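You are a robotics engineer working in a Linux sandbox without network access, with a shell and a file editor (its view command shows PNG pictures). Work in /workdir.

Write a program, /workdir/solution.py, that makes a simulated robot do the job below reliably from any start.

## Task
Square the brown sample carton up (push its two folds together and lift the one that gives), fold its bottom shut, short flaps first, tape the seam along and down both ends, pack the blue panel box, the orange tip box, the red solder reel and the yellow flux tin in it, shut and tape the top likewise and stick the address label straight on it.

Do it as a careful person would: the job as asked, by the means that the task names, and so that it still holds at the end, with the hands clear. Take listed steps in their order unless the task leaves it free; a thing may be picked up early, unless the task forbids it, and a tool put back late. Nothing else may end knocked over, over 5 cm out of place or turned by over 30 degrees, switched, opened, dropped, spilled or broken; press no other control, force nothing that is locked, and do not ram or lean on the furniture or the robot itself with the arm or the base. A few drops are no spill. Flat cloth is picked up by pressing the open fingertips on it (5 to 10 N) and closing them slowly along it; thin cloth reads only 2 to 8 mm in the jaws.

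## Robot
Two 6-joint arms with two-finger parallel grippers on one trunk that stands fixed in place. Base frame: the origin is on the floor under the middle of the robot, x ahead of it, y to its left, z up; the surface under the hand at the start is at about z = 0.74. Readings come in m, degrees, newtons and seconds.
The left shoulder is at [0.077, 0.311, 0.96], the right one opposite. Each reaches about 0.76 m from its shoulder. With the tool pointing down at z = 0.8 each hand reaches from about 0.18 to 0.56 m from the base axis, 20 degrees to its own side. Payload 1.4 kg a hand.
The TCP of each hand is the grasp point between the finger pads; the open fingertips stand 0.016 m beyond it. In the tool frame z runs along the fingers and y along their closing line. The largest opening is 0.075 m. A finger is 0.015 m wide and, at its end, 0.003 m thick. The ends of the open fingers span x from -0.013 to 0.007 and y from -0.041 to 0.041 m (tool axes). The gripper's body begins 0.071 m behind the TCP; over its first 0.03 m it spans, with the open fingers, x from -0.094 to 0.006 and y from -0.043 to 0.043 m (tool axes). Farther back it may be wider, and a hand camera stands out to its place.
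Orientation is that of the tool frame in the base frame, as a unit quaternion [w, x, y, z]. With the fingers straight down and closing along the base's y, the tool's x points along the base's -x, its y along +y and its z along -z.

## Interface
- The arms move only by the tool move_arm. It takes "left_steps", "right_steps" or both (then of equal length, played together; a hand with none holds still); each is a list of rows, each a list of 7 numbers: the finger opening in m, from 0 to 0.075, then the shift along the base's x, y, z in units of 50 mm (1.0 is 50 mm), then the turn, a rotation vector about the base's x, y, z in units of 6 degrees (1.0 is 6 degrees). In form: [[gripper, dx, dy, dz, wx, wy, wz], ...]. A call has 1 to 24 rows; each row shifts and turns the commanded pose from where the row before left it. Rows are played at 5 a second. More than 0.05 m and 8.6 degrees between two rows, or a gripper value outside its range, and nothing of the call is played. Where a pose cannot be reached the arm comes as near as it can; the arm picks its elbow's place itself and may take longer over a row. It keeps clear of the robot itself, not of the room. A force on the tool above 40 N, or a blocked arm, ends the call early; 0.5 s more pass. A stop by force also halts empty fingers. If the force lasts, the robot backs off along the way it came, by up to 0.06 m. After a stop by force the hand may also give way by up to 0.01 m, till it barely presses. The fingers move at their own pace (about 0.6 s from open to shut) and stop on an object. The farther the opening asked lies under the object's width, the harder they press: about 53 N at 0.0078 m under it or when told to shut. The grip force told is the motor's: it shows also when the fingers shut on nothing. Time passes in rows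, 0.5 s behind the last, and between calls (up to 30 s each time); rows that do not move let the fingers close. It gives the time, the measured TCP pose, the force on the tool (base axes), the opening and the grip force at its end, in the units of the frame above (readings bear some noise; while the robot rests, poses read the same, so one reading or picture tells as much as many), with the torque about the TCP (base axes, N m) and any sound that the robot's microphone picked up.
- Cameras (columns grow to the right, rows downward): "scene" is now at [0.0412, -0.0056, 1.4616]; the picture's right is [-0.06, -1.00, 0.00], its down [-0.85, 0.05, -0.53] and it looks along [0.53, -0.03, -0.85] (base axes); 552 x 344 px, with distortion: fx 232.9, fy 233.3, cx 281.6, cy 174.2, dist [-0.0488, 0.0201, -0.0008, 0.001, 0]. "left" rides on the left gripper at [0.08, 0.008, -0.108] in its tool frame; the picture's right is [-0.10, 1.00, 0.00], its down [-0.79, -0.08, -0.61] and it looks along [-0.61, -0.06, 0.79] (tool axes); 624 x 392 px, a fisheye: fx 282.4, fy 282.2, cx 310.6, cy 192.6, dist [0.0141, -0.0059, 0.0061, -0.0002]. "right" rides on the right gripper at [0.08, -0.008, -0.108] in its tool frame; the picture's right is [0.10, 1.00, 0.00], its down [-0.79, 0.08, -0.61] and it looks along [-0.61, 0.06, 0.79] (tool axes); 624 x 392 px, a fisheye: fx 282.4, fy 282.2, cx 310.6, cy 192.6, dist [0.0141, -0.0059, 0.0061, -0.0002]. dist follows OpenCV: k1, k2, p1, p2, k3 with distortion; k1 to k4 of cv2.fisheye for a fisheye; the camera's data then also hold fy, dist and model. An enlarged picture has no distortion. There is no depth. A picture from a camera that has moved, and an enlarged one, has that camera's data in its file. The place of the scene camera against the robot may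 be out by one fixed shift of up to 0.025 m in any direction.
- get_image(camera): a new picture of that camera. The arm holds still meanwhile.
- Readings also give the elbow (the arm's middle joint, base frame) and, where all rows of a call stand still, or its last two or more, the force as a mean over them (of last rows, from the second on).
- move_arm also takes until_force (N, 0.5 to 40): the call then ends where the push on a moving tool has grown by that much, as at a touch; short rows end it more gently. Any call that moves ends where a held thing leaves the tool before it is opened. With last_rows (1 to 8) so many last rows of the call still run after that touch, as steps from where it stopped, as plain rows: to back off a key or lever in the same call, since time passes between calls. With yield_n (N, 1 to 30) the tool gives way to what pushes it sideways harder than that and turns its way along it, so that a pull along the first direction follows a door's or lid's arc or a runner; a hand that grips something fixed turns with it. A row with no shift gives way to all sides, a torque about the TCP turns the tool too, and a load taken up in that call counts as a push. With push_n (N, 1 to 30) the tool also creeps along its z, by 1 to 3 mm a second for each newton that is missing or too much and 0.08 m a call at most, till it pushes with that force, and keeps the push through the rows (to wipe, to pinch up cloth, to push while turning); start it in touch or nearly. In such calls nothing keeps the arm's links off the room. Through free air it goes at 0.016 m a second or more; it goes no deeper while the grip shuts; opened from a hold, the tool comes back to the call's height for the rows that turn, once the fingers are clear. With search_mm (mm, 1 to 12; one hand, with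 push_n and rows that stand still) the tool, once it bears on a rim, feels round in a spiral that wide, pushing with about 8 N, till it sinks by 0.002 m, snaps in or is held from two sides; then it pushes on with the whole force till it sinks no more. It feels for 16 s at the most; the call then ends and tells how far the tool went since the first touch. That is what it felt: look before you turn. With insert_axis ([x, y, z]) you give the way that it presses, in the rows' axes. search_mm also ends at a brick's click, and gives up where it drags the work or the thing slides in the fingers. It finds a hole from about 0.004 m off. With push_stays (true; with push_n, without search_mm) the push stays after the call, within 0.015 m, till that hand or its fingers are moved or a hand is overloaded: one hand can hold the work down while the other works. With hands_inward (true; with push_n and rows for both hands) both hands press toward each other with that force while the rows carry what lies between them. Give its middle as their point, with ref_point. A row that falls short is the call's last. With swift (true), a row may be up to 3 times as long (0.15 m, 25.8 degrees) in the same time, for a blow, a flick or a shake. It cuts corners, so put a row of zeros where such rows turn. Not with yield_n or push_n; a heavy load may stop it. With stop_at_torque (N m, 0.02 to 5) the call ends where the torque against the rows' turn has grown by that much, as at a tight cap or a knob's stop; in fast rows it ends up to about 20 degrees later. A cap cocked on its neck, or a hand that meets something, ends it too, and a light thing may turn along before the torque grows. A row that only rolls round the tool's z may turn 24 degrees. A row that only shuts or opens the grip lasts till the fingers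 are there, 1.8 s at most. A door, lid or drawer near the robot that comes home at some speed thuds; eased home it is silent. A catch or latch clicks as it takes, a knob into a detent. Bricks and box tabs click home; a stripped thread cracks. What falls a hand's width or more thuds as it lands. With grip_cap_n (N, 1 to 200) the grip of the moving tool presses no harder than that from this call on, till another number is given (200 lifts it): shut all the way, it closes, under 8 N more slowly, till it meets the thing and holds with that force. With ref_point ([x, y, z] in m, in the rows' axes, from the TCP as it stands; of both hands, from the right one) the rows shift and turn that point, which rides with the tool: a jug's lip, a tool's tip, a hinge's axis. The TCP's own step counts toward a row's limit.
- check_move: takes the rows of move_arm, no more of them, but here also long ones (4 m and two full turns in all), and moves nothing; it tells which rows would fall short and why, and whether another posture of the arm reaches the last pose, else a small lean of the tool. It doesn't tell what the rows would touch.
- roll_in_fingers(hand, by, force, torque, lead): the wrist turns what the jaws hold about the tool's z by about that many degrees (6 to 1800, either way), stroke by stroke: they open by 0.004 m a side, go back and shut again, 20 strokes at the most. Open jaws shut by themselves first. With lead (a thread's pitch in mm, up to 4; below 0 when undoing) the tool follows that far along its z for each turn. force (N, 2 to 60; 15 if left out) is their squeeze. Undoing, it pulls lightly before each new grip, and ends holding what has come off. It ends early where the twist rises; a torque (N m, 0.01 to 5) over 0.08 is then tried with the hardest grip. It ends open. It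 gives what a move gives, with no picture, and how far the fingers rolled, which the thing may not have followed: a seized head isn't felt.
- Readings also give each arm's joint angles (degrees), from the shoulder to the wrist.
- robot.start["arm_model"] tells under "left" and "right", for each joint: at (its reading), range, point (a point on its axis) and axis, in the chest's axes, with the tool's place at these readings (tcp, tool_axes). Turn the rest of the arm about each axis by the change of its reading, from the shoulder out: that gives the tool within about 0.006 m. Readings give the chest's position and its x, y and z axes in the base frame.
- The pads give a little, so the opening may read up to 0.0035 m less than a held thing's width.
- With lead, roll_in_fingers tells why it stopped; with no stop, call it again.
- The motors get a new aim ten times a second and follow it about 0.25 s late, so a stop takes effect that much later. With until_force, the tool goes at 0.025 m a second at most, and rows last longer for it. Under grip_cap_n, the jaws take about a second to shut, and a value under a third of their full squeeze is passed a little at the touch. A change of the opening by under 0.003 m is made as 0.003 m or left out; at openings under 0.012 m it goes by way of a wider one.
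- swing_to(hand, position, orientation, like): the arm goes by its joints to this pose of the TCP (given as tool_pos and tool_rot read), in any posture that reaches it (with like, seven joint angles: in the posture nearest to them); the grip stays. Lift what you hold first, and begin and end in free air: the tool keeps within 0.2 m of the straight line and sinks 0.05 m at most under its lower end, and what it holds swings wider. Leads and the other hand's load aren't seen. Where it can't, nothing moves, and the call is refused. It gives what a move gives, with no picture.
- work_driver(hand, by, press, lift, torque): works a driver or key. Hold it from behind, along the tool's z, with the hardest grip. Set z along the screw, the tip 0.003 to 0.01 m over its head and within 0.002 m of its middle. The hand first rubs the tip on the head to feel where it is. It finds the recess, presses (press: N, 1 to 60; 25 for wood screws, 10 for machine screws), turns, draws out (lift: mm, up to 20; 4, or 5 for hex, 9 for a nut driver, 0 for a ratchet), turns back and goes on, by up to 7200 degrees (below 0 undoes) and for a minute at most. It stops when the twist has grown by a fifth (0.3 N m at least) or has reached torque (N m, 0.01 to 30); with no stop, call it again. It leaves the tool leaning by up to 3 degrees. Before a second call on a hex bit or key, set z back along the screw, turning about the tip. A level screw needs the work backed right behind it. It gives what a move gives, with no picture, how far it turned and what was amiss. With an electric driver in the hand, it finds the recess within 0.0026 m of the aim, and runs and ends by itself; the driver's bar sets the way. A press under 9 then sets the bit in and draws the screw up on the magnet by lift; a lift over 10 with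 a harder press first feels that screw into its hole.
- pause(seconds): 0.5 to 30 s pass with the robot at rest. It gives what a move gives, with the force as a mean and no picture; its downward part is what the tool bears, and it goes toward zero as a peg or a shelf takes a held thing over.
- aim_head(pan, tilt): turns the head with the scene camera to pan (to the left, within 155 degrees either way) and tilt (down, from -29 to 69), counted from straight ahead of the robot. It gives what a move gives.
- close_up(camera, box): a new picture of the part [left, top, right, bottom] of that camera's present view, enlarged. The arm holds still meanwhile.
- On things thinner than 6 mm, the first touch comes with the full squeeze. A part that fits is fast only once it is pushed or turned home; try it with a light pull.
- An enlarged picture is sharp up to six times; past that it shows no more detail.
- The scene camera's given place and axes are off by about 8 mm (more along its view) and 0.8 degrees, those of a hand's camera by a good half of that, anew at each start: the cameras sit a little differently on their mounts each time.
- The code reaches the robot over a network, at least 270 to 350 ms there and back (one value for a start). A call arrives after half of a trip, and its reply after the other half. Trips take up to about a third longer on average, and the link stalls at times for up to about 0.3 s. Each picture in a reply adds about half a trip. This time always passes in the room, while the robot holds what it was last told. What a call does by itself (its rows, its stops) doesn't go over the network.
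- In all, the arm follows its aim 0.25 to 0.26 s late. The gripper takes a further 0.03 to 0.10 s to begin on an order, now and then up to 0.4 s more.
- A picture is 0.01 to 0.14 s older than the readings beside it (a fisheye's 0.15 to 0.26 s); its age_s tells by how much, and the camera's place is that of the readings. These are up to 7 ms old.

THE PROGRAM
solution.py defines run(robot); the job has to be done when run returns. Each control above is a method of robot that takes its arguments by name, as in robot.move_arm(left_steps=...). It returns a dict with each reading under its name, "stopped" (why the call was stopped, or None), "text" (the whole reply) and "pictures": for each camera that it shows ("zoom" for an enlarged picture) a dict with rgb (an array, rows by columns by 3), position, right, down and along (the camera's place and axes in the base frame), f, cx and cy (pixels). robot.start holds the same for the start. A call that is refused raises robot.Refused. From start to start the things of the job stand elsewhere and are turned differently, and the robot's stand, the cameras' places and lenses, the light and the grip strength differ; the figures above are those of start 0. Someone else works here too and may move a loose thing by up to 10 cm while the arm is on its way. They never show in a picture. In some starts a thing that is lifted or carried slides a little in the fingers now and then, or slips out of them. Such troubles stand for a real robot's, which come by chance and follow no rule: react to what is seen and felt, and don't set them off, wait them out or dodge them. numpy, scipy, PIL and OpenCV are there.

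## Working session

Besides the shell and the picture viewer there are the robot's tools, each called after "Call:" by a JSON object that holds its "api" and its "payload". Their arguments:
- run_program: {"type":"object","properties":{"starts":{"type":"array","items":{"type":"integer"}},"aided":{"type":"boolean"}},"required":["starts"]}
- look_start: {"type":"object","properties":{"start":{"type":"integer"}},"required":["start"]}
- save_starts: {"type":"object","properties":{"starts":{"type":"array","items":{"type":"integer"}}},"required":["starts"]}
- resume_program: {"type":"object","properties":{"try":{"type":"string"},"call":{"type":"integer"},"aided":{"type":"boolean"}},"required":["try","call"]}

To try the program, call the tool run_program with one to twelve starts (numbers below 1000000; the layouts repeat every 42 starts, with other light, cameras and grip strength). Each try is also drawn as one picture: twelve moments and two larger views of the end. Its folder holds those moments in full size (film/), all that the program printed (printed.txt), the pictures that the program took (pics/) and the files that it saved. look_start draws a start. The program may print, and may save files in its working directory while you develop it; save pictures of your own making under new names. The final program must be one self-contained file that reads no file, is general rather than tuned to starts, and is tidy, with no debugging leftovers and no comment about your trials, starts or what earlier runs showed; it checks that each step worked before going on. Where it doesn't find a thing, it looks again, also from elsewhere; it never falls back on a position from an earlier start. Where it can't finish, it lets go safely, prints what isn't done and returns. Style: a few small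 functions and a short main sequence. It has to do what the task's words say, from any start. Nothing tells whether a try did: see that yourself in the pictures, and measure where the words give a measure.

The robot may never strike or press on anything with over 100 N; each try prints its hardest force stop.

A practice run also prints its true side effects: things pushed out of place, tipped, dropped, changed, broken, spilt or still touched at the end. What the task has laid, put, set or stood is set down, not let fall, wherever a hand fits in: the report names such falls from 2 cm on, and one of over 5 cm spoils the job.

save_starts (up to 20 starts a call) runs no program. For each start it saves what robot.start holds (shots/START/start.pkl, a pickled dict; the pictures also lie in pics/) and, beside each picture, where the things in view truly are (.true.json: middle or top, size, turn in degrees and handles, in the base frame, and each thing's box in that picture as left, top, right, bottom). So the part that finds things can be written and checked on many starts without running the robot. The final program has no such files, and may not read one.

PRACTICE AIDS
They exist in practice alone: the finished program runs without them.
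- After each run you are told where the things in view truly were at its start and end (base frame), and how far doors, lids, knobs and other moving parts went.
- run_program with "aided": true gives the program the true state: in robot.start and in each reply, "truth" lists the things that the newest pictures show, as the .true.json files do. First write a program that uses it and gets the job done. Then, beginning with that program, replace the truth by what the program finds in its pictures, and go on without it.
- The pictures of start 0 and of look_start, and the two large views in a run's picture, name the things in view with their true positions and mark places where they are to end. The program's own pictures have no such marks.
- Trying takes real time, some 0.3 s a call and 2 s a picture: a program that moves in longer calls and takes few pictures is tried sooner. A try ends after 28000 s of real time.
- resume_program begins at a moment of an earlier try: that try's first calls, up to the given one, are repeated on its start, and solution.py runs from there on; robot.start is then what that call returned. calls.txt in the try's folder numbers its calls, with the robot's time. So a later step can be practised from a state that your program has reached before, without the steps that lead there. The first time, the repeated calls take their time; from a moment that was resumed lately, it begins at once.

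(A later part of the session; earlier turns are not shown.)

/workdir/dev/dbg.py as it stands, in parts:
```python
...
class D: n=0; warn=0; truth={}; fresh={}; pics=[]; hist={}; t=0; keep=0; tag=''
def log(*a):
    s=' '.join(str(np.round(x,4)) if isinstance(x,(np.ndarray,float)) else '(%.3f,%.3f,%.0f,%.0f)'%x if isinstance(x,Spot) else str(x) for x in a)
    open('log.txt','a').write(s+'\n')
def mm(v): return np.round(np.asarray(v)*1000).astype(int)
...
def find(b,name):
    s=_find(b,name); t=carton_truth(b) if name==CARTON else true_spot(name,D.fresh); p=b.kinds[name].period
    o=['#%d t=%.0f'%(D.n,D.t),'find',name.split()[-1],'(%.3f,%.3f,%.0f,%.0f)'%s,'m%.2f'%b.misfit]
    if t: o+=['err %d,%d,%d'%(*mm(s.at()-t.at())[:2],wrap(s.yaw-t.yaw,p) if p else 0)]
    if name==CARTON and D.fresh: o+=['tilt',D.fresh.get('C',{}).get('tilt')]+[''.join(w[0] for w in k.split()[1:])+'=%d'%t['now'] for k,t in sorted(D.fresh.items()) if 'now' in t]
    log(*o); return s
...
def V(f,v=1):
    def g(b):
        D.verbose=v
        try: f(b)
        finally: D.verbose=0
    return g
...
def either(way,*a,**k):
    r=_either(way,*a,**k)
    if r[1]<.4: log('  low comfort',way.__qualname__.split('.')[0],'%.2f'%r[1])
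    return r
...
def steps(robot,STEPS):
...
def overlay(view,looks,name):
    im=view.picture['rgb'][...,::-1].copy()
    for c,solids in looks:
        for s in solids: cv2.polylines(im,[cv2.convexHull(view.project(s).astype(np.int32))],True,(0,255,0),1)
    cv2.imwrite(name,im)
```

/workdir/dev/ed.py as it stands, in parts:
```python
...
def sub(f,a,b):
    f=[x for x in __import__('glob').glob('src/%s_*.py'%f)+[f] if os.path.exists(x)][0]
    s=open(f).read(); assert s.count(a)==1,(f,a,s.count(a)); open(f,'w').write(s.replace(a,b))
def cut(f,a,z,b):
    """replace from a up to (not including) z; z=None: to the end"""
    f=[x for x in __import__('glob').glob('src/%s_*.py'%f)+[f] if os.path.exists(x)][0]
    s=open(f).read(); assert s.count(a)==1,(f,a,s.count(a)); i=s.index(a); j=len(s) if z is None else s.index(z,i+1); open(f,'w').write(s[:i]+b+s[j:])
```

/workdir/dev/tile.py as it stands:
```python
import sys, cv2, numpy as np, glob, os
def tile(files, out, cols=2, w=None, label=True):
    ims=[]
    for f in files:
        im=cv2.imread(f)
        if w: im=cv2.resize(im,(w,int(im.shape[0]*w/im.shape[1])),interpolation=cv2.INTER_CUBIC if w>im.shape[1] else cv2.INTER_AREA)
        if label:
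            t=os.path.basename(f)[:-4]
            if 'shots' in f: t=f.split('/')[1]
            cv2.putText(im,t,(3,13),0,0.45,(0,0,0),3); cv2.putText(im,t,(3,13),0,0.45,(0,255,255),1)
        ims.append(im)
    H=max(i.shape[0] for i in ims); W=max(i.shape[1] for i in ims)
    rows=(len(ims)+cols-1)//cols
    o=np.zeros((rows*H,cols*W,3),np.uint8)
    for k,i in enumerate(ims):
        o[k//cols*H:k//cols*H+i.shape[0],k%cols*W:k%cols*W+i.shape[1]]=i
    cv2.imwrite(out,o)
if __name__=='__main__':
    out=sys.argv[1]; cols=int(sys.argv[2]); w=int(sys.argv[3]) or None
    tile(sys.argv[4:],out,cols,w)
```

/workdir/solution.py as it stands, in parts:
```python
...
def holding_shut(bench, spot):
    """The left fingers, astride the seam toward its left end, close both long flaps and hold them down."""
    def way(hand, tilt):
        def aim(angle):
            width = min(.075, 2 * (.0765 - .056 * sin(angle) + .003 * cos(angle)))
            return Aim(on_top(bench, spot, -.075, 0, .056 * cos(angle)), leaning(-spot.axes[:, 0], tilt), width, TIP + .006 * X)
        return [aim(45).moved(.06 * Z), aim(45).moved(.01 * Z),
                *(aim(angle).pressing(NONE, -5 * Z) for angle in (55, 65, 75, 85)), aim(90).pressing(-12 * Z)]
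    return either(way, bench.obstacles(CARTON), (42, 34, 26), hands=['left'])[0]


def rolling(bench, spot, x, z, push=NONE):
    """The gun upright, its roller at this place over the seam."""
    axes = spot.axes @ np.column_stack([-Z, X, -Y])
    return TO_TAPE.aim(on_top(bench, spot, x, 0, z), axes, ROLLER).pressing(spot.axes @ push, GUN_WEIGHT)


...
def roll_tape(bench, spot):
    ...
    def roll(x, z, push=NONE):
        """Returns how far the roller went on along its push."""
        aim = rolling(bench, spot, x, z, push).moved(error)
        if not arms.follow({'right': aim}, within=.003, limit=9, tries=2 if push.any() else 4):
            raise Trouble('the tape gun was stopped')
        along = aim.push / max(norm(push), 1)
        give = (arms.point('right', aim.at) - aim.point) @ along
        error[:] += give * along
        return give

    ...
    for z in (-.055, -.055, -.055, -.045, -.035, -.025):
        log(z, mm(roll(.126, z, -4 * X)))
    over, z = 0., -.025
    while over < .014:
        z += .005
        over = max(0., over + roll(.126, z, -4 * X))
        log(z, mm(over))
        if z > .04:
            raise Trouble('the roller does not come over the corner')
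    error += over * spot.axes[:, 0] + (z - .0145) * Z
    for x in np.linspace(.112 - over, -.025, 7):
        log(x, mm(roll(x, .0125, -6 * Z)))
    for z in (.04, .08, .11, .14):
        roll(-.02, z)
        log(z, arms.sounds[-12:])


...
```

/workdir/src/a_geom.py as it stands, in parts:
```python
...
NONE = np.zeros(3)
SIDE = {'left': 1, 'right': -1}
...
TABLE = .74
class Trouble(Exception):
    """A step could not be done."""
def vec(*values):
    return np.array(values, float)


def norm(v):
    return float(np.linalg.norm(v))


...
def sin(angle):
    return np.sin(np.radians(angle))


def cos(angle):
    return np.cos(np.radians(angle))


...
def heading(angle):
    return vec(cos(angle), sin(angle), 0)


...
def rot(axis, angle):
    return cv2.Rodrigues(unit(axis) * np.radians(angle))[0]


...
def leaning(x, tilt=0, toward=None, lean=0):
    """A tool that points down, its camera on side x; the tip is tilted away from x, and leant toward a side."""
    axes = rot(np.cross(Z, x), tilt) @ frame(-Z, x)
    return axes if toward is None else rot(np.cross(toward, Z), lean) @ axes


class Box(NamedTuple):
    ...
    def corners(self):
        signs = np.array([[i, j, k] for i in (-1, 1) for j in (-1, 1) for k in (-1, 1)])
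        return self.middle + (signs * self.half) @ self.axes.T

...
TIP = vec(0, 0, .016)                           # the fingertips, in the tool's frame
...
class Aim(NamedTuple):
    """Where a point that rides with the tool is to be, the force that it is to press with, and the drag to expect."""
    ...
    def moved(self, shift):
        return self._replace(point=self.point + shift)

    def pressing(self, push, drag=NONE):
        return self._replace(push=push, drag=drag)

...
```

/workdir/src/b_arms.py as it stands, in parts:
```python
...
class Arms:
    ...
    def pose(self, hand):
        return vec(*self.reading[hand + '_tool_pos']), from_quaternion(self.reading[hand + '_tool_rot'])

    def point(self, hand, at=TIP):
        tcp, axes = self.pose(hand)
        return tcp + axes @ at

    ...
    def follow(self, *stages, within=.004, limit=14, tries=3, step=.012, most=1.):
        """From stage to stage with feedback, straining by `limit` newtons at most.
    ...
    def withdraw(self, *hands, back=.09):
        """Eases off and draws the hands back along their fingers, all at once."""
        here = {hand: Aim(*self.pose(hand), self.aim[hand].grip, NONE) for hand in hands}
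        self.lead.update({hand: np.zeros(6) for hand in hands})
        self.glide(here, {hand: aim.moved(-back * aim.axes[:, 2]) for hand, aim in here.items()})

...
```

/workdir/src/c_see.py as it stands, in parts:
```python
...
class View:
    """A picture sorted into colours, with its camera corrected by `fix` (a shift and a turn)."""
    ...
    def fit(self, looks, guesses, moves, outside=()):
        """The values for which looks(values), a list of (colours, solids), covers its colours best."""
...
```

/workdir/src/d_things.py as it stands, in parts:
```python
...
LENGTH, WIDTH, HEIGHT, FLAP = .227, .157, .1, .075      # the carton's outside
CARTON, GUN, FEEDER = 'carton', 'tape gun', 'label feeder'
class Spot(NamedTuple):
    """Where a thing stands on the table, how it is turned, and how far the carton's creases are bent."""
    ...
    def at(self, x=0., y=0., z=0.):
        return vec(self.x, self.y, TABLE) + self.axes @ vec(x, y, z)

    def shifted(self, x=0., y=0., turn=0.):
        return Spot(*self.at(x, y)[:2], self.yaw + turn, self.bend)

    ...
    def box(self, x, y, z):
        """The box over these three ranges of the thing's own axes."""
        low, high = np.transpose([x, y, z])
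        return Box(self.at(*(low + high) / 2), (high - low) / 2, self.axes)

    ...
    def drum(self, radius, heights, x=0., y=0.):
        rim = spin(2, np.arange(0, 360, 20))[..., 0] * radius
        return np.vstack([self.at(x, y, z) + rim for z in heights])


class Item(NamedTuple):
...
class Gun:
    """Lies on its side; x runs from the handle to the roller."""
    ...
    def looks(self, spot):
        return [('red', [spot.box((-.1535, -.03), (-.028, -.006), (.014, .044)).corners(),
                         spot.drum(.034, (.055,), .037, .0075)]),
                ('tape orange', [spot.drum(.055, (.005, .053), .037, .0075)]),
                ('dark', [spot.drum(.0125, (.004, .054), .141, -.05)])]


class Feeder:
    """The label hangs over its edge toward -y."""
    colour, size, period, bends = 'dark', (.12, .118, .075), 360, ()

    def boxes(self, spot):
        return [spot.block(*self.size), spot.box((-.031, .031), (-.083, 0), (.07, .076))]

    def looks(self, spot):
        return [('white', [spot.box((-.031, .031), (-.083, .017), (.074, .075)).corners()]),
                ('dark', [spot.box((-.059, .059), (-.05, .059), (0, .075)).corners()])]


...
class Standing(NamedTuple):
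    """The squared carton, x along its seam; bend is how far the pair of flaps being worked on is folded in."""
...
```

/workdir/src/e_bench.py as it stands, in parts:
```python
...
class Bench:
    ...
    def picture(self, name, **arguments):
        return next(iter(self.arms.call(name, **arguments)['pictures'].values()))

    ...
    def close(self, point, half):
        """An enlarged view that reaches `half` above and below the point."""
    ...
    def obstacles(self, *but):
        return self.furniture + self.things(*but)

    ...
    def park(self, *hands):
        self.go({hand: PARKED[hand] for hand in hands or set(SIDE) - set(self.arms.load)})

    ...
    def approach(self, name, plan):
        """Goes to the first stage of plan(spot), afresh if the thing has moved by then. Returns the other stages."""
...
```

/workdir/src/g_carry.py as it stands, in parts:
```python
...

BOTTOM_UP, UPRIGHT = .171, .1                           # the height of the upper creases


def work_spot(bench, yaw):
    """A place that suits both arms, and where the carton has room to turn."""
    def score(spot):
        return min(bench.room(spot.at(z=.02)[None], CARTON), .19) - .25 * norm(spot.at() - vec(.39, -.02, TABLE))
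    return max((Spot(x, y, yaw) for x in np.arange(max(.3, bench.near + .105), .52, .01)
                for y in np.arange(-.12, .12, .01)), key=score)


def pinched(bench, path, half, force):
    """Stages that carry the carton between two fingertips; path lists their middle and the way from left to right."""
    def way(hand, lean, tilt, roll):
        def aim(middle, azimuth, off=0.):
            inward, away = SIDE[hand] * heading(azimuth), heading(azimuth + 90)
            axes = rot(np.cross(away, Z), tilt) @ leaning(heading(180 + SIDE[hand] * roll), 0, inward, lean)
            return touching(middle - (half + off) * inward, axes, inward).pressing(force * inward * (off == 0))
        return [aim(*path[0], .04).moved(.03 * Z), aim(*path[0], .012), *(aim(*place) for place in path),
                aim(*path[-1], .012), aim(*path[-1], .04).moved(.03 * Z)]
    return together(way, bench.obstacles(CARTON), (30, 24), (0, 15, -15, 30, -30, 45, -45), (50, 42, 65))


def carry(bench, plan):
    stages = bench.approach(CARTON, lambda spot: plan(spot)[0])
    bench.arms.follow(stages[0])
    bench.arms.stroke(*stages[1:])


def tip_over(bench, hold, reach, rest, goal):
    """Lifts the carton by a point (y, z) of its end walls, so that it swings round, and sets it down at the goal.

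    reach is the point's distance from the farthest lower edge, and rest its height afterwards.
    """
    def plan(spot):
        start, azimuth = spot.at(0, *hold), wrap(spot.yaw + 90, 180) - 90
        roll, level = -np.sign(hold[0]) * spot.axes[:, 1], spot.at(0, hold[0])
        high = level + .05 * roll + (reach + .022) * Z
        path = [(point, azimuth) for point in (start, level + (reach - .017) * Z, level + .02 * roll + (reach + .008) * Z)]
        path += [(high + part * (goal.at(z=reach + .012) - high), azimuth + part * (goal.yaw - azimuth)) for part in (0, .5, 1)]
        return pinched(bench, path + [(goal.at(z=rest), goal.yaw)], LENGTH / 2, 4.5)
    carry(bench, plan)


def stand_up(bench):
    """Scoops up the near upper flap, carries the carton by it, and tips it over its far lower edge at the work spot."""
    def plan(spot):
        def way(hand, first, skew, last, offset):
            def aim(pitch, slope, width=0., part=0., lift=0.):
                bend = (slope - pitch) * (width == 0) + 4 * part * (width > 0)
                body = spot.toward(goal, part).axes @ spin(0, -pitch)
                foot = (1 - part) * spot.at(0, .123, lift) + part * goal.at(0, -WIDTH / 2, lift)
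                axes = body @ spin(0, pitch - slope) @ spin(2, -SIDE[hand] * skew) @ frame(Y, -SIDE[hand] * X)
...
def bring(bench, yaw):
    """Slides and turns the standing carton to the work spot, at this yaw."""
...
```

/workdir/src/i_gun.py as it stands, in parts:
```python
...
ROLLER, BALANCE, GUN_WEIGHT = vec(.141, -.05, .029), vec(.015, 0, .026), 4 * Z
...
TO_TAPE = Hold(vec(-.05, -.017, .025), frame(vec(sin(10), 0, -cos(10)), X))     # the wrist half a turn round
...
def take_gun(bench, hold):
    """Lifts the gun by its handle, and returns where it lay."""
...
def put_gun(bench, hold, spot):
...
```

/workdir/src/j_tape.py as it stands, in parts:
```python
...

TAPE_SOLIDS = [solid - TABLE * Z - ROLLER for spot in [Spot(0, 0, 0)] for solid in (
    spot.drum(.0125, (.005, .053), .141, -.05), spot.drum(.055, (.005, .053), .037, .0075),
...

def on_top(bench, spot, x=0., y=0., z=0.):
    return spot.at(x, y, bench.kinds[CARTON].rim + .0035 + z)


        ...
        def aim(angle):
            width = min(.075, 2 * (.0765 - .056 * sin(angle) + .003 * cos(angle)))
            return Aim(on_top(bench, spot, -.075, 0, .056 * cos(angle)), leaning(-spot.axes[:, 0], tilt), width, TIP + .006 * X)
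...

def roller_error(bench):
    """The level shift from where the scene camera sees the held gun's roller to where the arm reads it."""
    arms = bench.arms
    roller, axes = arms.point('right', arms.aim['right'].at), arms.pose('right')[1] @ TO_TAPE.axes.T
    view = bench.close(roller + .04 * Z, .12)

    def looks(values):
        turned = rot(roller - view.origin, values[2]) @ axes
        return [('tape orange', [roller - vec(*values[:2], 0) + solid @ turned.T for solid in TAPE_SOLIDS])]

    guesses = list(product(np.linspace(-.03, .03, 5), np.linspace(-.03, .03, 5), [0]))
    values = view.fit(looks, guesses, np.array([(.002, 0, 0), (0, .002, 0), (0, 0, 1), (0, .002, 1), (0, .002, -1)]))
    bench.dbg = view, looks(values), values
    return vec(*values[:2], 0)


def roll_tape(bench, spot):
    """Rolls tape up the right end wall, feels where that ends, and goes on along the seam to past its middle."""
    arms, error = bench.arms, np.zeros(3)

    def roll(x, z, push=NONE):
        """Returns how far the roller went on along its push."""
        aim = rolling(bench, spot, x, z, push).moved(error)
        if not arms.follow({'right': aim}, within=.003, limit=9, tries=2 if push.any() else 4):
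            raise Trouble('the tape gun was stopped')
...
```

View /workdir/view/t.png

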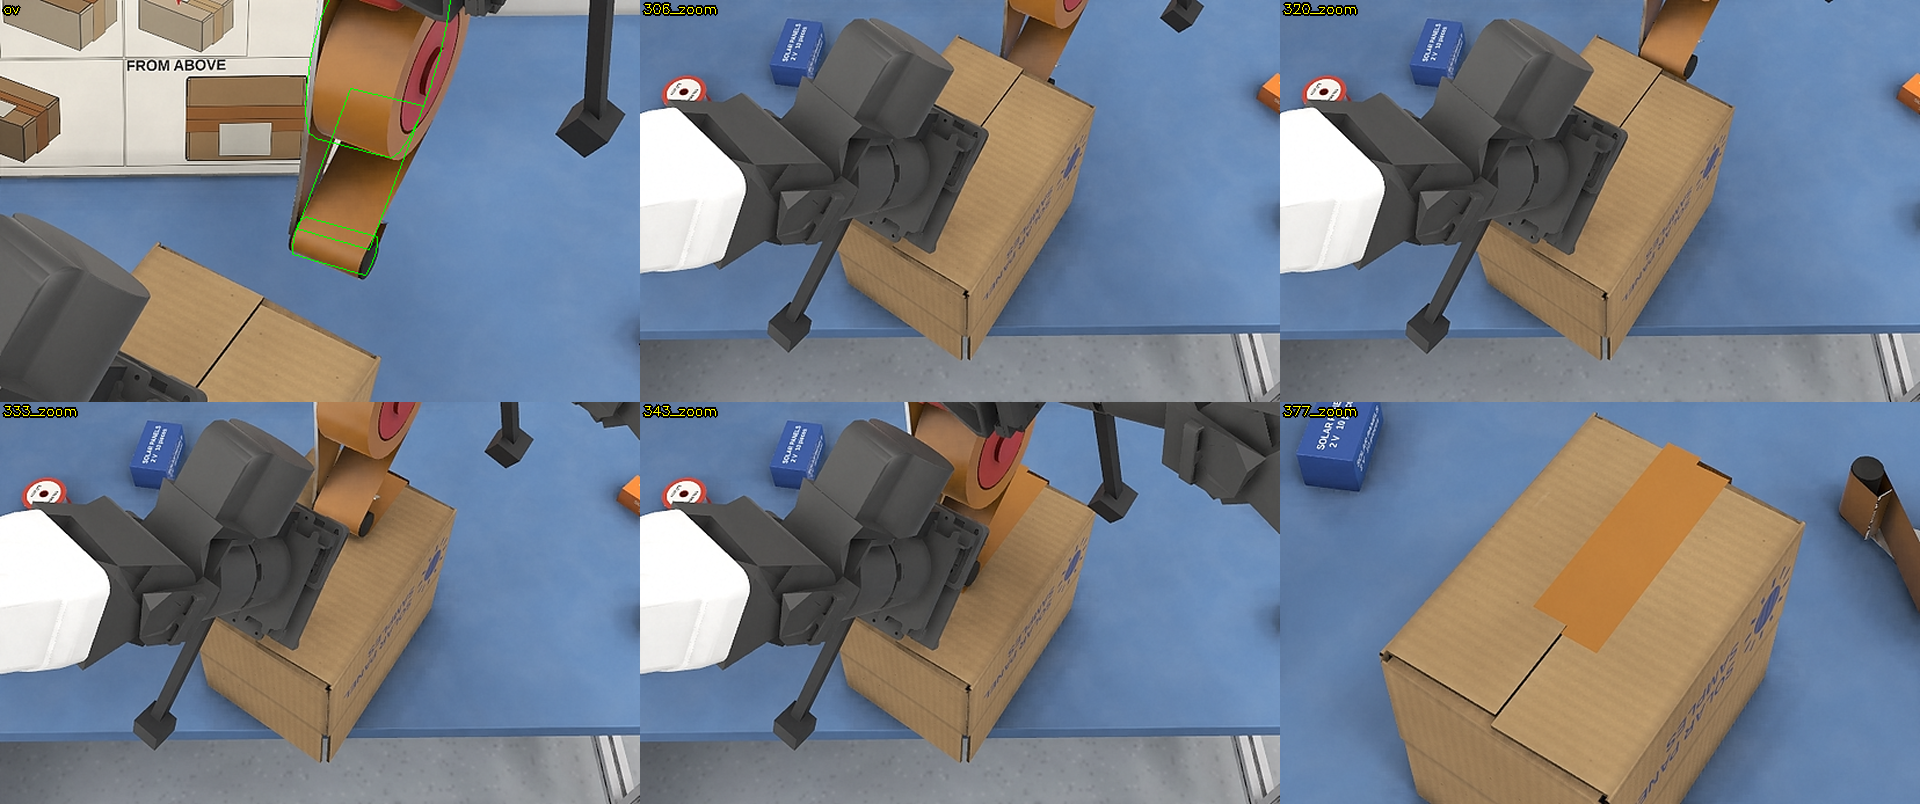

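```bash
cd /workdir && cat src/f_square.py | sed -n 120,175p; python3 - <<'EOF'
exec(open('/workdir/dev/ed.py').read())
cut('j','TAPE_SOLIDS','def on_top','')
cut('j','def roller_error','def roll_tape','''def roller_error(bench):
    """The level shift from where the scene camera sees the held gun's roller to where the arm reads it."""
    arms, spot = bench.arms, Spot(-ROLLER[0], -ROLLER[1], 0)
    roller, axes = arms.point('right', arms.aim['right'].at), arms.pose('right')[1] @ TO_TAPE.axes.T
    view = bench.close(roller + .04 * Z, .12)
    band = np.array([spot.at(x, y, z) for x, y in ((.13, -.0555), (.086, .032)) for z in (.005, .053)])
    parts = [('dark', [spot.drum(.0125, (.054,), *ROLLER[:2])]), ('red', [spot.drum(.036, (.054,), .037, .0075)]),
             ('tape orange', [spot.drum(.0125, (.005, .053), *ROLLER[:2]), spot.drum(.055, (.005, .053), .037, .0075), band])]

    def looks(values):
        turned = rot(roller - view.origin, values[2]) @ axes
        return [(colours, [roller - vec(*values[:2], 0) + (solid - (TABLE + ROLLER[2]) * Z) @ turned.T for solid in solids])
                for colours, solids in parts]

    guesses = list(product(np.linspace(-.03, .03, 5), np.linspace(-.03, .03, 5), [0]))
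    values = view.fit(looks, guesses, np.array([(.002, 0, 0), (0, .002, 0), (0, 0, 1), (0, .002, 1), (0, .002, -1)]))
    bench.dbg = view, looks(values), values
    return vec(*values[:2], 0)


''')
EOF
cat dev/ed.py; sed -n 1,14p src/j_tape.py
```

```text
    along = spot.axes[:, 0]
    rises = {hand: arms.point(hand, down[hand].at)[2] - TABLE + rise for hand, rise in zip(SIDE, higher)}
    if spot.bend > 2:
        rises['right'] = -.006
    tips = stage(spot.bend, 0)
    arms.follow({'left': tips['left']}, within=.0015, tries=1 + 3 * (higher[0] > 0))
    arms.follow({'right': tips['right'].moved(.026 * along)}, within=.0015, tries=4)
    arms.glide({'right': tips['right'].moved(-.008 * along)}, step=.004)
    return stage


def open_out(bench, higher):
    """Pushes the folds together, lifts the right one, and holds it past square till the creases have set."""
    def slack(angle, part=1.):
        """Goes on to this angle, and tells how much farther apart the fingertips are than they should be."""
        tips = stage(angle, part)
        if angle < 40:
            arms.glide(tips, step=.005)
        else:
            arms.follow(tips, within=.008, tries=2, step=.006)
        read = [arms.point(hand, aim.at) for hand, aim in tips.items()]
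        return norm(read[0] - read[1]) - norm(tips['left'].point - tips['right'].point)

    def gives():
        if slack(spot.bend, .35) < -.032 or (held := slack(spot.bend, .65)) < -.04:
            return False
        return all(-.03 < slack(angle) - held < .011 + .025 * (angle > 40) for angle in
                   (5, 9, 16, 25, 37, 50, 63, 75, 87, 100, 112) if angle > spot.bend)

    arms, stage = bench.arms, feel_folds(bench, higher)
    spot = bench.spots[CARTON]
    if gives():
        spot = bench.spots[CARTON] = spot.shifted(SLIDE[1][1] - np.interp(spot.bend, *SLIDE))._replace(bend=112)
        arms.glide({'left': arms.aim['left'].pressing(NONE).moved(spot.axes @ vec(-.06, 0, .045))})
        bench.park('left')
        for angle in (120, 127, 131):
            arms.follow({'right': stage(angle)['right']}, within=.008, limit=5, tries=2, step=.008)
        arms.wait(30)
        for angle in (124, 112, 100, 90, 84):
            arms.follow({'right': stage(angle, 0)['right']}, tries=1, step=.008)
    arms.glide({hand: arms.aim[hand].pressing(NONE) for hand in SIDE}, step=.008)
    for hand in 'right', 'left':
        arms.glide({hand: arms.aim[hand].moved(spot.axes @ vec(-SIDE[hand] * .015, 0, .05))})
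    bench.find(CARTON)


def square_up(bench):
    for higher in (0, 0), (.0045, -.0015), (0, -.002), (0, .002), (.0025, 0), (.0065, -.003), (0, .003), (0, 0):
        if bench.spots[CARTON].bend < 18:
            lay_out(bench)
        open_out(bench, higher)
        if 80 < bench.spots[CARTON].bend < 105:
            return
    raise Trouble('the carton does not open')
import os; os.chdir('/workdir')
def sub(f,a,b):
    f=[x for x in __import__('glob').glob('src/%s_*.py'%f)+[f] if os.path.exists(x)][0]
    s=open(f).read(); assert s.count(a)==1,(f,a,s.count(a)); open(f,'w').write(s.replace(a,b))
def cut(f,a,z,b):
    """replace from a up to (not including) z; z=None: to the end"""
    f=[x for x in __import__('glob').glob('src/%s_*.py'%f)+[f] if os.path.exists(x)][0]
    s=open(f).read(); assert s.count(a)==1,(f,a,s.count(a)); i=s.index(a); j=len(s) if z is None else s.index(z,i+1); open(f,'w').write(s[:i]+b+s[j:])


# ---------------------------------------------------------------- taping

TAPE_SOLIDS = [solid - TABLE * Z - ROLLER for spot in [Spot(0, 0, 0)] for solid in (
    spot.drum(.0125, (.005, .053), .141, -.05), spot.drum(.055, (.005, .053), .037, .0075),
    np.array([spot.at(x, y, z) for x, y in ((.13, -.0555), (.086, .032)) for z in (.005, .053)]))]


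def on_top(bench, spot, x=0., y=0., z=0.):
    return spot.at(x, y, bench.kinds[CARTON].rim + .0035 + z)


def holding_shut(bench, spot):Traceback (most recent call last):
  File "<stdin>", line 2, in <module>
  File "<string>", line 8, in cut
AssertionError: ('src/j_tape.py', 'TAPE_SOLIDS', 2)
```

```bash
cd /workdir && python3 - <<'EOF'
exec(open('/workdir/dev/ed.py').read())
cut('d',"        return [('red', [spot.box((-.1535","class Feeder",'''        band = np.array([spot.at(x, y, z) for x, y in ((.13, -.0555), (.086, .032)) for z in (.005, .053)])
        return [('red', [spot.box((-.1535, -.03), (-.028, -.006), (.014, .044)).corners(),
                         spot.drum(.034, (.055,), .037, .0075)]),
                ('dark', [spot.drum(.0125, (.054,), .141, -.05)]),
                ('tape orange', [spot.drum(.055, (.005, .053), .037, .0075), spot.drum(.0125, (.005, .053), .141, -.05), band])]


''')
sub('g','''    """Stages that carry the carton between two fingertips; path lists their middle and the way from left to right."""
    def way(hand, lean, tilt, roll):
        def aim(middle, azimuth, off=0.):
            inward, away = SIDE[hand] * heading(azimuth), heading(azimuth + 90)
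            axes = rot(np.cross(away, Z), tilt) @''','''    """Stages that carry the carton between two fingertips.

    path lists their middle, the way from left to right, and how far the hands are swung about it.
    """
    def way(hand, lean, tilt, roll):
        def aim(middle, azimuth, swing=0., off=0.):
            inward, away = SIDE[hand] * heading(azimuth), heading(azimuth + 90)
            axes = rot(np.cross(away, Z), tilt + swing) @''')
sub('g','''        return [aim(*path[0], .04).moved(.03 * Z), aim(*path[0], .012), *(aim(*place) for place in path),
                aim(*path[-1], .012), aim(*path[-1], .04).moved(.03 * Z)]''','''        return [aim(*path[0], off=.04).moved(.03 * Z), aim(*path[0], off=.012), *(aim(*place) for place in path),
                aim(*path[-1], off=.012), aim(*path[-1], off=.04).moved(.03 * Z)]''')
cut('g','def tip_over','def stand_up','''def tip_over(bench, depth, height, y, z, kind):
    """Lifts the carton by the point (y, z) of its end walls, swings its top away by a quarter turn, and sets it down."""
    def plan(spot):
        start, end = spot.at(0, y, z), goal.at(0, z - height / 2, depth / 2 - y)
        top = TABLE + np.hypot(depth / 2 - y, max(z, height - z)) + .016
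        path = [(start + part * (end - start) + rise * (top - start[2] - part * (end - start)[2]) * Z,
                 spot.yaw + part * (goal.yaw - spot.yaw), swing)
                for part, rise, swing in ((0, 0, 30), (0, .5, 18), (.2, 1, 0), (.6, 1, -15), (1, 1, -30), (1, .4, -30), (1, 0, -30))]
        return pinched(bench, path, LENGTH / 2, 6)

    goal = work_spot(bench, -90)
    carry(bench, plan)
    bench.kinds[CARTON], bench.spots[CARTON] = kind, goal
    bench.find(CARTON)


def turn_over(bench):
    bring(bench, -90)
    tip_over(bench, WIDTH, LYING.size[1], -.045, .113, LYING)
    tip_over(bench, LYING.size[1], WIDTH, -.024, WIDTH / 2, Standing(UPRIGHT, 'short'))


''')
sub('g',"# the height of the upper creases\n","# the height of the upper creases\nLYING = Item('card tape', (LENGTH, .175, WIDTH), 180)   # on its side, with the bottom shut\n")
EOF
cat > src/j_tape.py <<'EOF'


# ---------------------------------------------------------------- taping

def on_top(bench, spot, x=0., y=0., z=0.):
    return spot.at(x, y, bench.kinds[CARTON].rim + .0035 + z)


def holding_shut(bench, spot):
    """The left fingers, astride the seam toward its left end, close both long flaps and hold them down."""
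    def way(hand, tilt):
        def aim(angle):
            width = min(.075, 2 * (.0765 - .056 * sin(angle) + .003 * cos(angle)))
            return Aim(on_top(bench, spot, -.075, 0, .056 * cos(angle)), leaning(-spot.axes[:, 0], tilt), width, TIP + .006 * X)
        return [aim(45).moved(.06 * Z), aim(45).moved(.01 * Z),
                *(aim(angle).pressing(NONE, -5 * Z) for angle in (55, 65, 75, 85)), aim(90).pressing(-12 * Z)]
    return either(way, bench.obstacles(CARTON), (42, 34, 26), hands=['left'])[0]


def rolling(bench, spot, x, z, push=NONE):
    """The gun upright, its roller at this place over the seam."""
    axes = spot.axes @ np.column_stack([-Z, X, -Y])
    return TO_TAPE.aim(on_top(bench, spot, x, 0, z), axes, ROLLER).pressing(spot.axes @ push, GUN_WEIGHT)


def roller_error(bench):
    """The level shift from where the scene camera sees the held gun's roller to where the arm reads it."""
    arms = bench.arms
    roller, axes = arms.point('right', arms.aim['right'].at), arms.pose('right')[1] @ TO_TAPE.axes.T
    view, parts = bench.close(roller + .04 * Z, .12), Gun().looks(Spot(0, 0, 0))

    def looks(values):
        turned = rot(roller - view.origin, values[2]) @ axes
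        return [(colours, [roller - vec(*values[:2], 0) + (solid - TABLE * Z - ROLLER) @ turned.T for solid in solids])
                for colours, solids in parts]

    guesses = list(product(np.linspace(-.03, .03, 5), np.linspace(-.03, .03, 5), [0]))
    values = view.fit(looks, guesses, np.array([(.002, 0, 0), (0, .002, 0), (0, 0, 1), (0, .002, 1), (0, .002, -1)]))
    return vec(*values[:2], 0)


def roll_tape(bench, spot):
    """Rolls tape up the right end wall, feels where that ends, goes on along the seam to past its middle, and parts it."""
    arms, error = bench.arms, np.zeros(3)

    def roll(x, z, push=NONE):
        """Returns how far the roller went on along its push."""
        aim = rolling(bench, spot, x, z, push).moved(error)
        if not arms.follow({'right': aim}, within=.003, limit=9, tries=1 if push.any() else 4):
            raise Trouble('the tape gun was stopped')
        along = aim.push / max(norm(push), 1)
        give = (arms.point('right', aim.at) - aim.point) @ along
        error[:] += give * along
        return give

    roll(.175, -.015)
    error += roller_error(bench)
    roll(.16, -.055)
    roll(.14, -.055)
    for z in (-.055, -.055, -.055, -.045, -.035, -.025):
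        roll(.126, z, -3.5 * X)
    over = 0.
    while over < .014:
        z += .005
        over = max(0., over + roll(.126, z, -3.5 * X))
        if z > .045:
            raise Trouble('the roller does not come over the corner')
    error += over * spot.axes[:, 0] + (z - .0145) * Z
    for x in np.linspace(.12 - over, -.022, 8):
        roll(x, .0125, -6 * Z)
    for z in (.06, .14):
        roll(-.015, z)


def lay_strip(bench):
    arms = bench.arms
    bring(bench, -40)
    bench.park('left')
    rest = take_gun(bench, TO_TAPE)
    bench.approach(CARTON, lambda spot: [{'right': rolling(bench, spot, .18, .03)}])
    arms.follow(*bench.approach(CARTON, lambda spot: holding_shut(bench, spot)), limit=12, tries=2)
    bench.spots[CARTON] = bench.spots[CARTON]._replace(bend=90)
    roll_tape(bench, bench.find(CARTON))
    arms.withdraw('left')
    put_gun(bench, TO_TAPE, rest)
    bench.park()
    bench.find(CARTON)


def tape_seam(bench):
    lay_strip(bench)
    bench.spots[CARTON] = bench.spots[CARTON].shifted(turn=-180)
    lay_strip(bench)
EOF
cat >> dev/dbg.py <<'EOF'
_fit=View.fit
def fit(v,looks,*a):
    r=_fit(v,looks,*a)
    if 'roller_error' in looks.__qualname__: overlay(v,looks(r),'ov%d.png'%D.n); log('   roller',mm(r[:2]),r[2])
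    return r
View.fit=fit
def flip(b): b.spots[CARTON]=b.spots[CARTON].shifted(turn=-180)
def shot(b,half=.13): b.close(b.spots[CARTON].at(z=.12),half); cv2.imwrite('shot%d.png'%D.n,b.detail.picture['rgb'][...,::-1])
EOF
cat > dev/x4.py <<'EOF'
def run(robot):
    D.keep=1
    steps(robot,[('strip',0),('round',lambda b:(flip(b),bring(b,-40),b.park(),shot(b))),('strip2',lambda b:(lay_strip(b),shot(b))),('back',lambda b: bring(b,-90)),
      ('tip1',V(lambda b: tip_over(b, WIDTH, LYING.size[1], -.045, .113, LYING),2)),('tip2',V(lambda b: tip_over(b, LYING.size[1], WIDTH, -.024, WIDTH / 2, Standing(UPRIGHT, 'short')),2))])
EOF
dev/res "086_start1:strip" dev/x4.py
```

```text
runs/086_start1 strip call 331
16:26:08
```

Call:
{"api": "resume_program", "payload": {"try": "086_start1", "call": 331, "aided": true}}

```text
start 1: the program ran to its end; ended at 928 s after 133 calls; force stops 0; side effects: none; picture: runs/087_start1/film.png
truly, at the start (base frame, m): blue panel box middle [0.692, 0.183, 0.759], turned -10.0 degrees; brown sample carton inside top [0.463, 0.144, 0.818], turned -92.0 degrees; orange tip box middle [0.599, -0.431, 0.752], turned -138.0 degrees; red solder reel middle [0.619, 0.311, 0.756], turned 157.0 degrees; yellow flux tin middle [0.443, -0.392, 0.755], turned 170.0 degrees; address label middle [0.448, 0.335, 0.815], turned -90.0 degrees; brown sample carton back bottom flap middle [0.414, -0.005, 0.751], turned to 0.0 degrees (shut 90.0, open 0.0); brown sample carton back wall middle [0.501, -0.007, 0.751], turned to 178.0 degrees (shut 90.0, open 0.0); brown sample carton front bottom flap middle [0.419, 0.145, 0.742], turned to 0.0 degrees (shut 90.0, open 0.0); brown sample carton left bottom flap middle [0.424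, 0.18, 0.748], turned to 0.0 degrees (shut 90.0, open 0.0); label feeder middle [0.481, 0.335, 0.777], turned -90.0 degrees; brown sample carton back top flap middle [0.587, -0.01, 0.751], turned to 0.0 degrees (shut 90.0, open 0.0); red tape gun middle [0.519, -0.256, 0.769], turned 10.0 degrees; brown sample carton left wall middle [0.506, 0.178, 0.748], turned to 2.0 degrees (shut 90.0, open 0.0); brown sample carton front top flap middle [0.592, 0.14, 0.742], turned to 0.0 degrees (shut 90.0, open 0.0)
truly, at the end (base frame, m): brown sample carton middle [0.352, -0.024, 0.79], turned 90.0 degrees; blue panel box middle [0.692, 0.183, 0.759], turned -10.0 degrees; brown sample carton inside top [0.429, -0.023, 0.748], turned 90.0 degrees; orange tip box middle [0.599, -0.431, 0.752], turned -138.0 degrees; red solder reel middle [0.619, 0.311, 0.756], turned 157.0 degrees; yellow flux tin middle [0.443, -0.392, 0.755], turned 170.0 degrees; address label middle [0.448, 0.335, 0.815], turned -90.0 degrees; brown sample carton left top flap middle [0.43, -0.131, 0.872], turned to 1.5 degrees (shut 90.0, open 0.0); brown sample carton right top flap middle [0.428, 0.091, 0.872], turned to 2.0 degrees (shut 90.0, open 0.0); brown sample carton left wall middle [0.43, -0.132, 0.79], turned to 87.4 degrees (shut 90.0, open 0.0); brown sample carton right wall middle [0.428, 0.092, 0.79], turned to 87.4 degrees (shut 90.0, open 0.0); brown sample carton left bottom flap middle [0.428, -0.093, 0.746], turned to 89.8 degrees (shut 90.0, open 0.0); brown sample carton right bottom flap middle [0.43, 0.054, 0.749], turned to 94.6 degrees (shut 90.0, open 0.0); brown sample carton back top flap middle [0.506, -0.016, 0.876], turned to -0.2 degrees (shut 90.0, open 0.0);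 brown sample carton front top flap middle [0.353, -0.024, 0.876], turned to 0.5 degrees (shut 90.0, open 0.0); brown sample carton back wall middle [0.506, -0.016, 0.79], turned to 92.6 degrees (shut 90.0, open 0.0)
truly, parts that move: brown sample carton back bottom flap turns from 90 (shut) to 0 (open) degrees: 0 at the start, 0 to 90.3 on the way, 90.1 at the end; brown sample carton back wall turns from 90 (shut) to 0 (open) degrees: 178 at the start, 92.3 to 178 on the way, 92.6 at the end; brown sample carton front bottom flap turns from 90 (shut) to 0 (open) degrees: 0 at the start, 0 to 90.3 on the way, 90.1 at the end; brown sample carton left bottom flap turns from 90 (shut) to 0 (open) degrees: 0 at the start, 0 to 90 on the way, 89.8 at the end; brown sample carton back top flap turns from 90 (shut) to 0 (open) degrees: 0 at the start, -0.2 to 0.6 on the way, -0.2 at the end; brown sample carton left wall turns from 90 (shut) to 0 (open) degrees: 2 at the start, 2 to 87.7 on the way, 87.4 at the end; brown sample carton front top flap turns from 90 (shut) to 0 (open) degrees: 0 at the start, -0.3 to 0.5 on the way, 0.5 at the end; brown sample carton right bottom flap turns from 90 (shut) to 0 (open) degrees: 97.7 at the start, 94.6 to 97.7 on the way, 94.6 at the end
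```

```bash
cd /workdir && dev/lg 087 - 150 | sed -E 's/ (lbf|rbf|lw)=[0-9]+//g'; python3 dev/tile.py view/t.png 3 640 runs/087_start1/ov*.png runs/087_start1/shot*.png $(ls runs/087_start1/pics/*zoom.png | tail -6 | sed -n '1p;3p;6p')
```

```text
runs/087_start1
#334 t=645 find carton (0.432,-0.020,-213,87) m0.02 err 3,-1,0 tilt 90 bbf=90 fbf=90
#341 t=667 find carton (0.423,-0.033,-129,95) m0.01 err 2,0,0 tilt 90 bbf=90 fbf=90
#344 t=678 find carton (0.425,-0.031,-130,86) m0.01 err 2,0,-1 tilt 90 bbf=90 fbf=90
#350 t=699 find carton (0.422,-0.030,-37,90) m0.01 err 1,0,0 tilt 90 bbf=90 fbf=90
== round call 353 t=708
#356 t=713 find gun (0.537,-0.354,75,0) m0.01 err 3,-3,0
#367 t=734 find carton (0.423,-0.031,-37,90) m0.03 err -1,1,0 tilt 90 bbf=90 fbf=90
#369 t=738 find carton (0.423,-0.031,-37,90) m0.04 err 2,-1,0 tilt 90 bbf=90 fbf=90
#379 t=753 find carton (0.423,-0.031,-37,90) m0.04 err -1,2,0 tilt 90 bbf=90 fbf=90
 roller [-3 14] -6.0
 ! 411 move_arm ['heard: snap']
#421 t=818 find gun (0.530,-0.357,82,0) m0.01 err 2,-4,0
#424 t=827 find carton (0.423,-0.032,-37,90) m0.02 err 1,0,0 tilt 90 bbf=90
== strip2 call 425 t=827
#428 t=836 find carton (0.422,-0.031,-37,90) m0.01 err 0,1,0 tilt 90 bbf=90 fbf=90
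#433 t=852 find carton (0.448,-0.020,-85,86) m0.02 err 2,2,0 tilt 90 bbf=90 fbf=90
#436 t=858 find carton (0.447,-0.020,-85,88) m0.02 err 2,3,0 tilt 90 bbf=90 fbf=90
#440 t=866 find carton (0.431,-0.019,-90,88) m0.02 err 2,1,0 tilt 90 bbf=90 fbf=90
== back call 440 t=866
#443 t=876 find carton (0.431,-0.019,-90,88) m0.02 err 2,1,0 tilt 90 bbf=90 fbf=90
#445 L [1 2 0] [0 0 2] w0 R [0 -3 3] [1 0 2] w0 [505 -23] 90.0 90 bbf=90
#447 L [1 1 0] [0 1 0] w0 R [-1 -1 -1] [-1 0 1] w0 [505 -23] 90.0 90 bbf=90
#451 L [-1 -1 -3] [1 -1 0] w0 R [3 2 -10] [0 0 -2] w0 [468 -23] 95.0 0 bbf=90
#452 t=896 find carton (0.431,-0.020,-84,0) m0.03 err -37,0,0 tilt 0 bbf=90
== tip1 call 452 t=896
#455 t=906 find carton (0.431,-0.020,-84,0) m0.03 err -37,0,0 tilt 0
#457 L [0 3 0] [-1 0 2] w0 R [0 -3 5] [0 1 2] w0 [468 -23] 95.0 0
#459 L [2 1 1] [0 1 0] w0 R [-2 0 0] [0 0 1] w0 [468 -23] 95.0 0
#463 L [0 -4 -3] [-1 0 -1] w0 R [4 1 -10] [1 0 -1] w0 [352 -24] 90.0 90 rtf=2
#464 t=927 find carton (0.430,-0.020,-88,4) m0.02 err 1,0,1 tilt 90 rtf=2
== tip2 call 464 t=927
real 242 sim 927 calls 464
```

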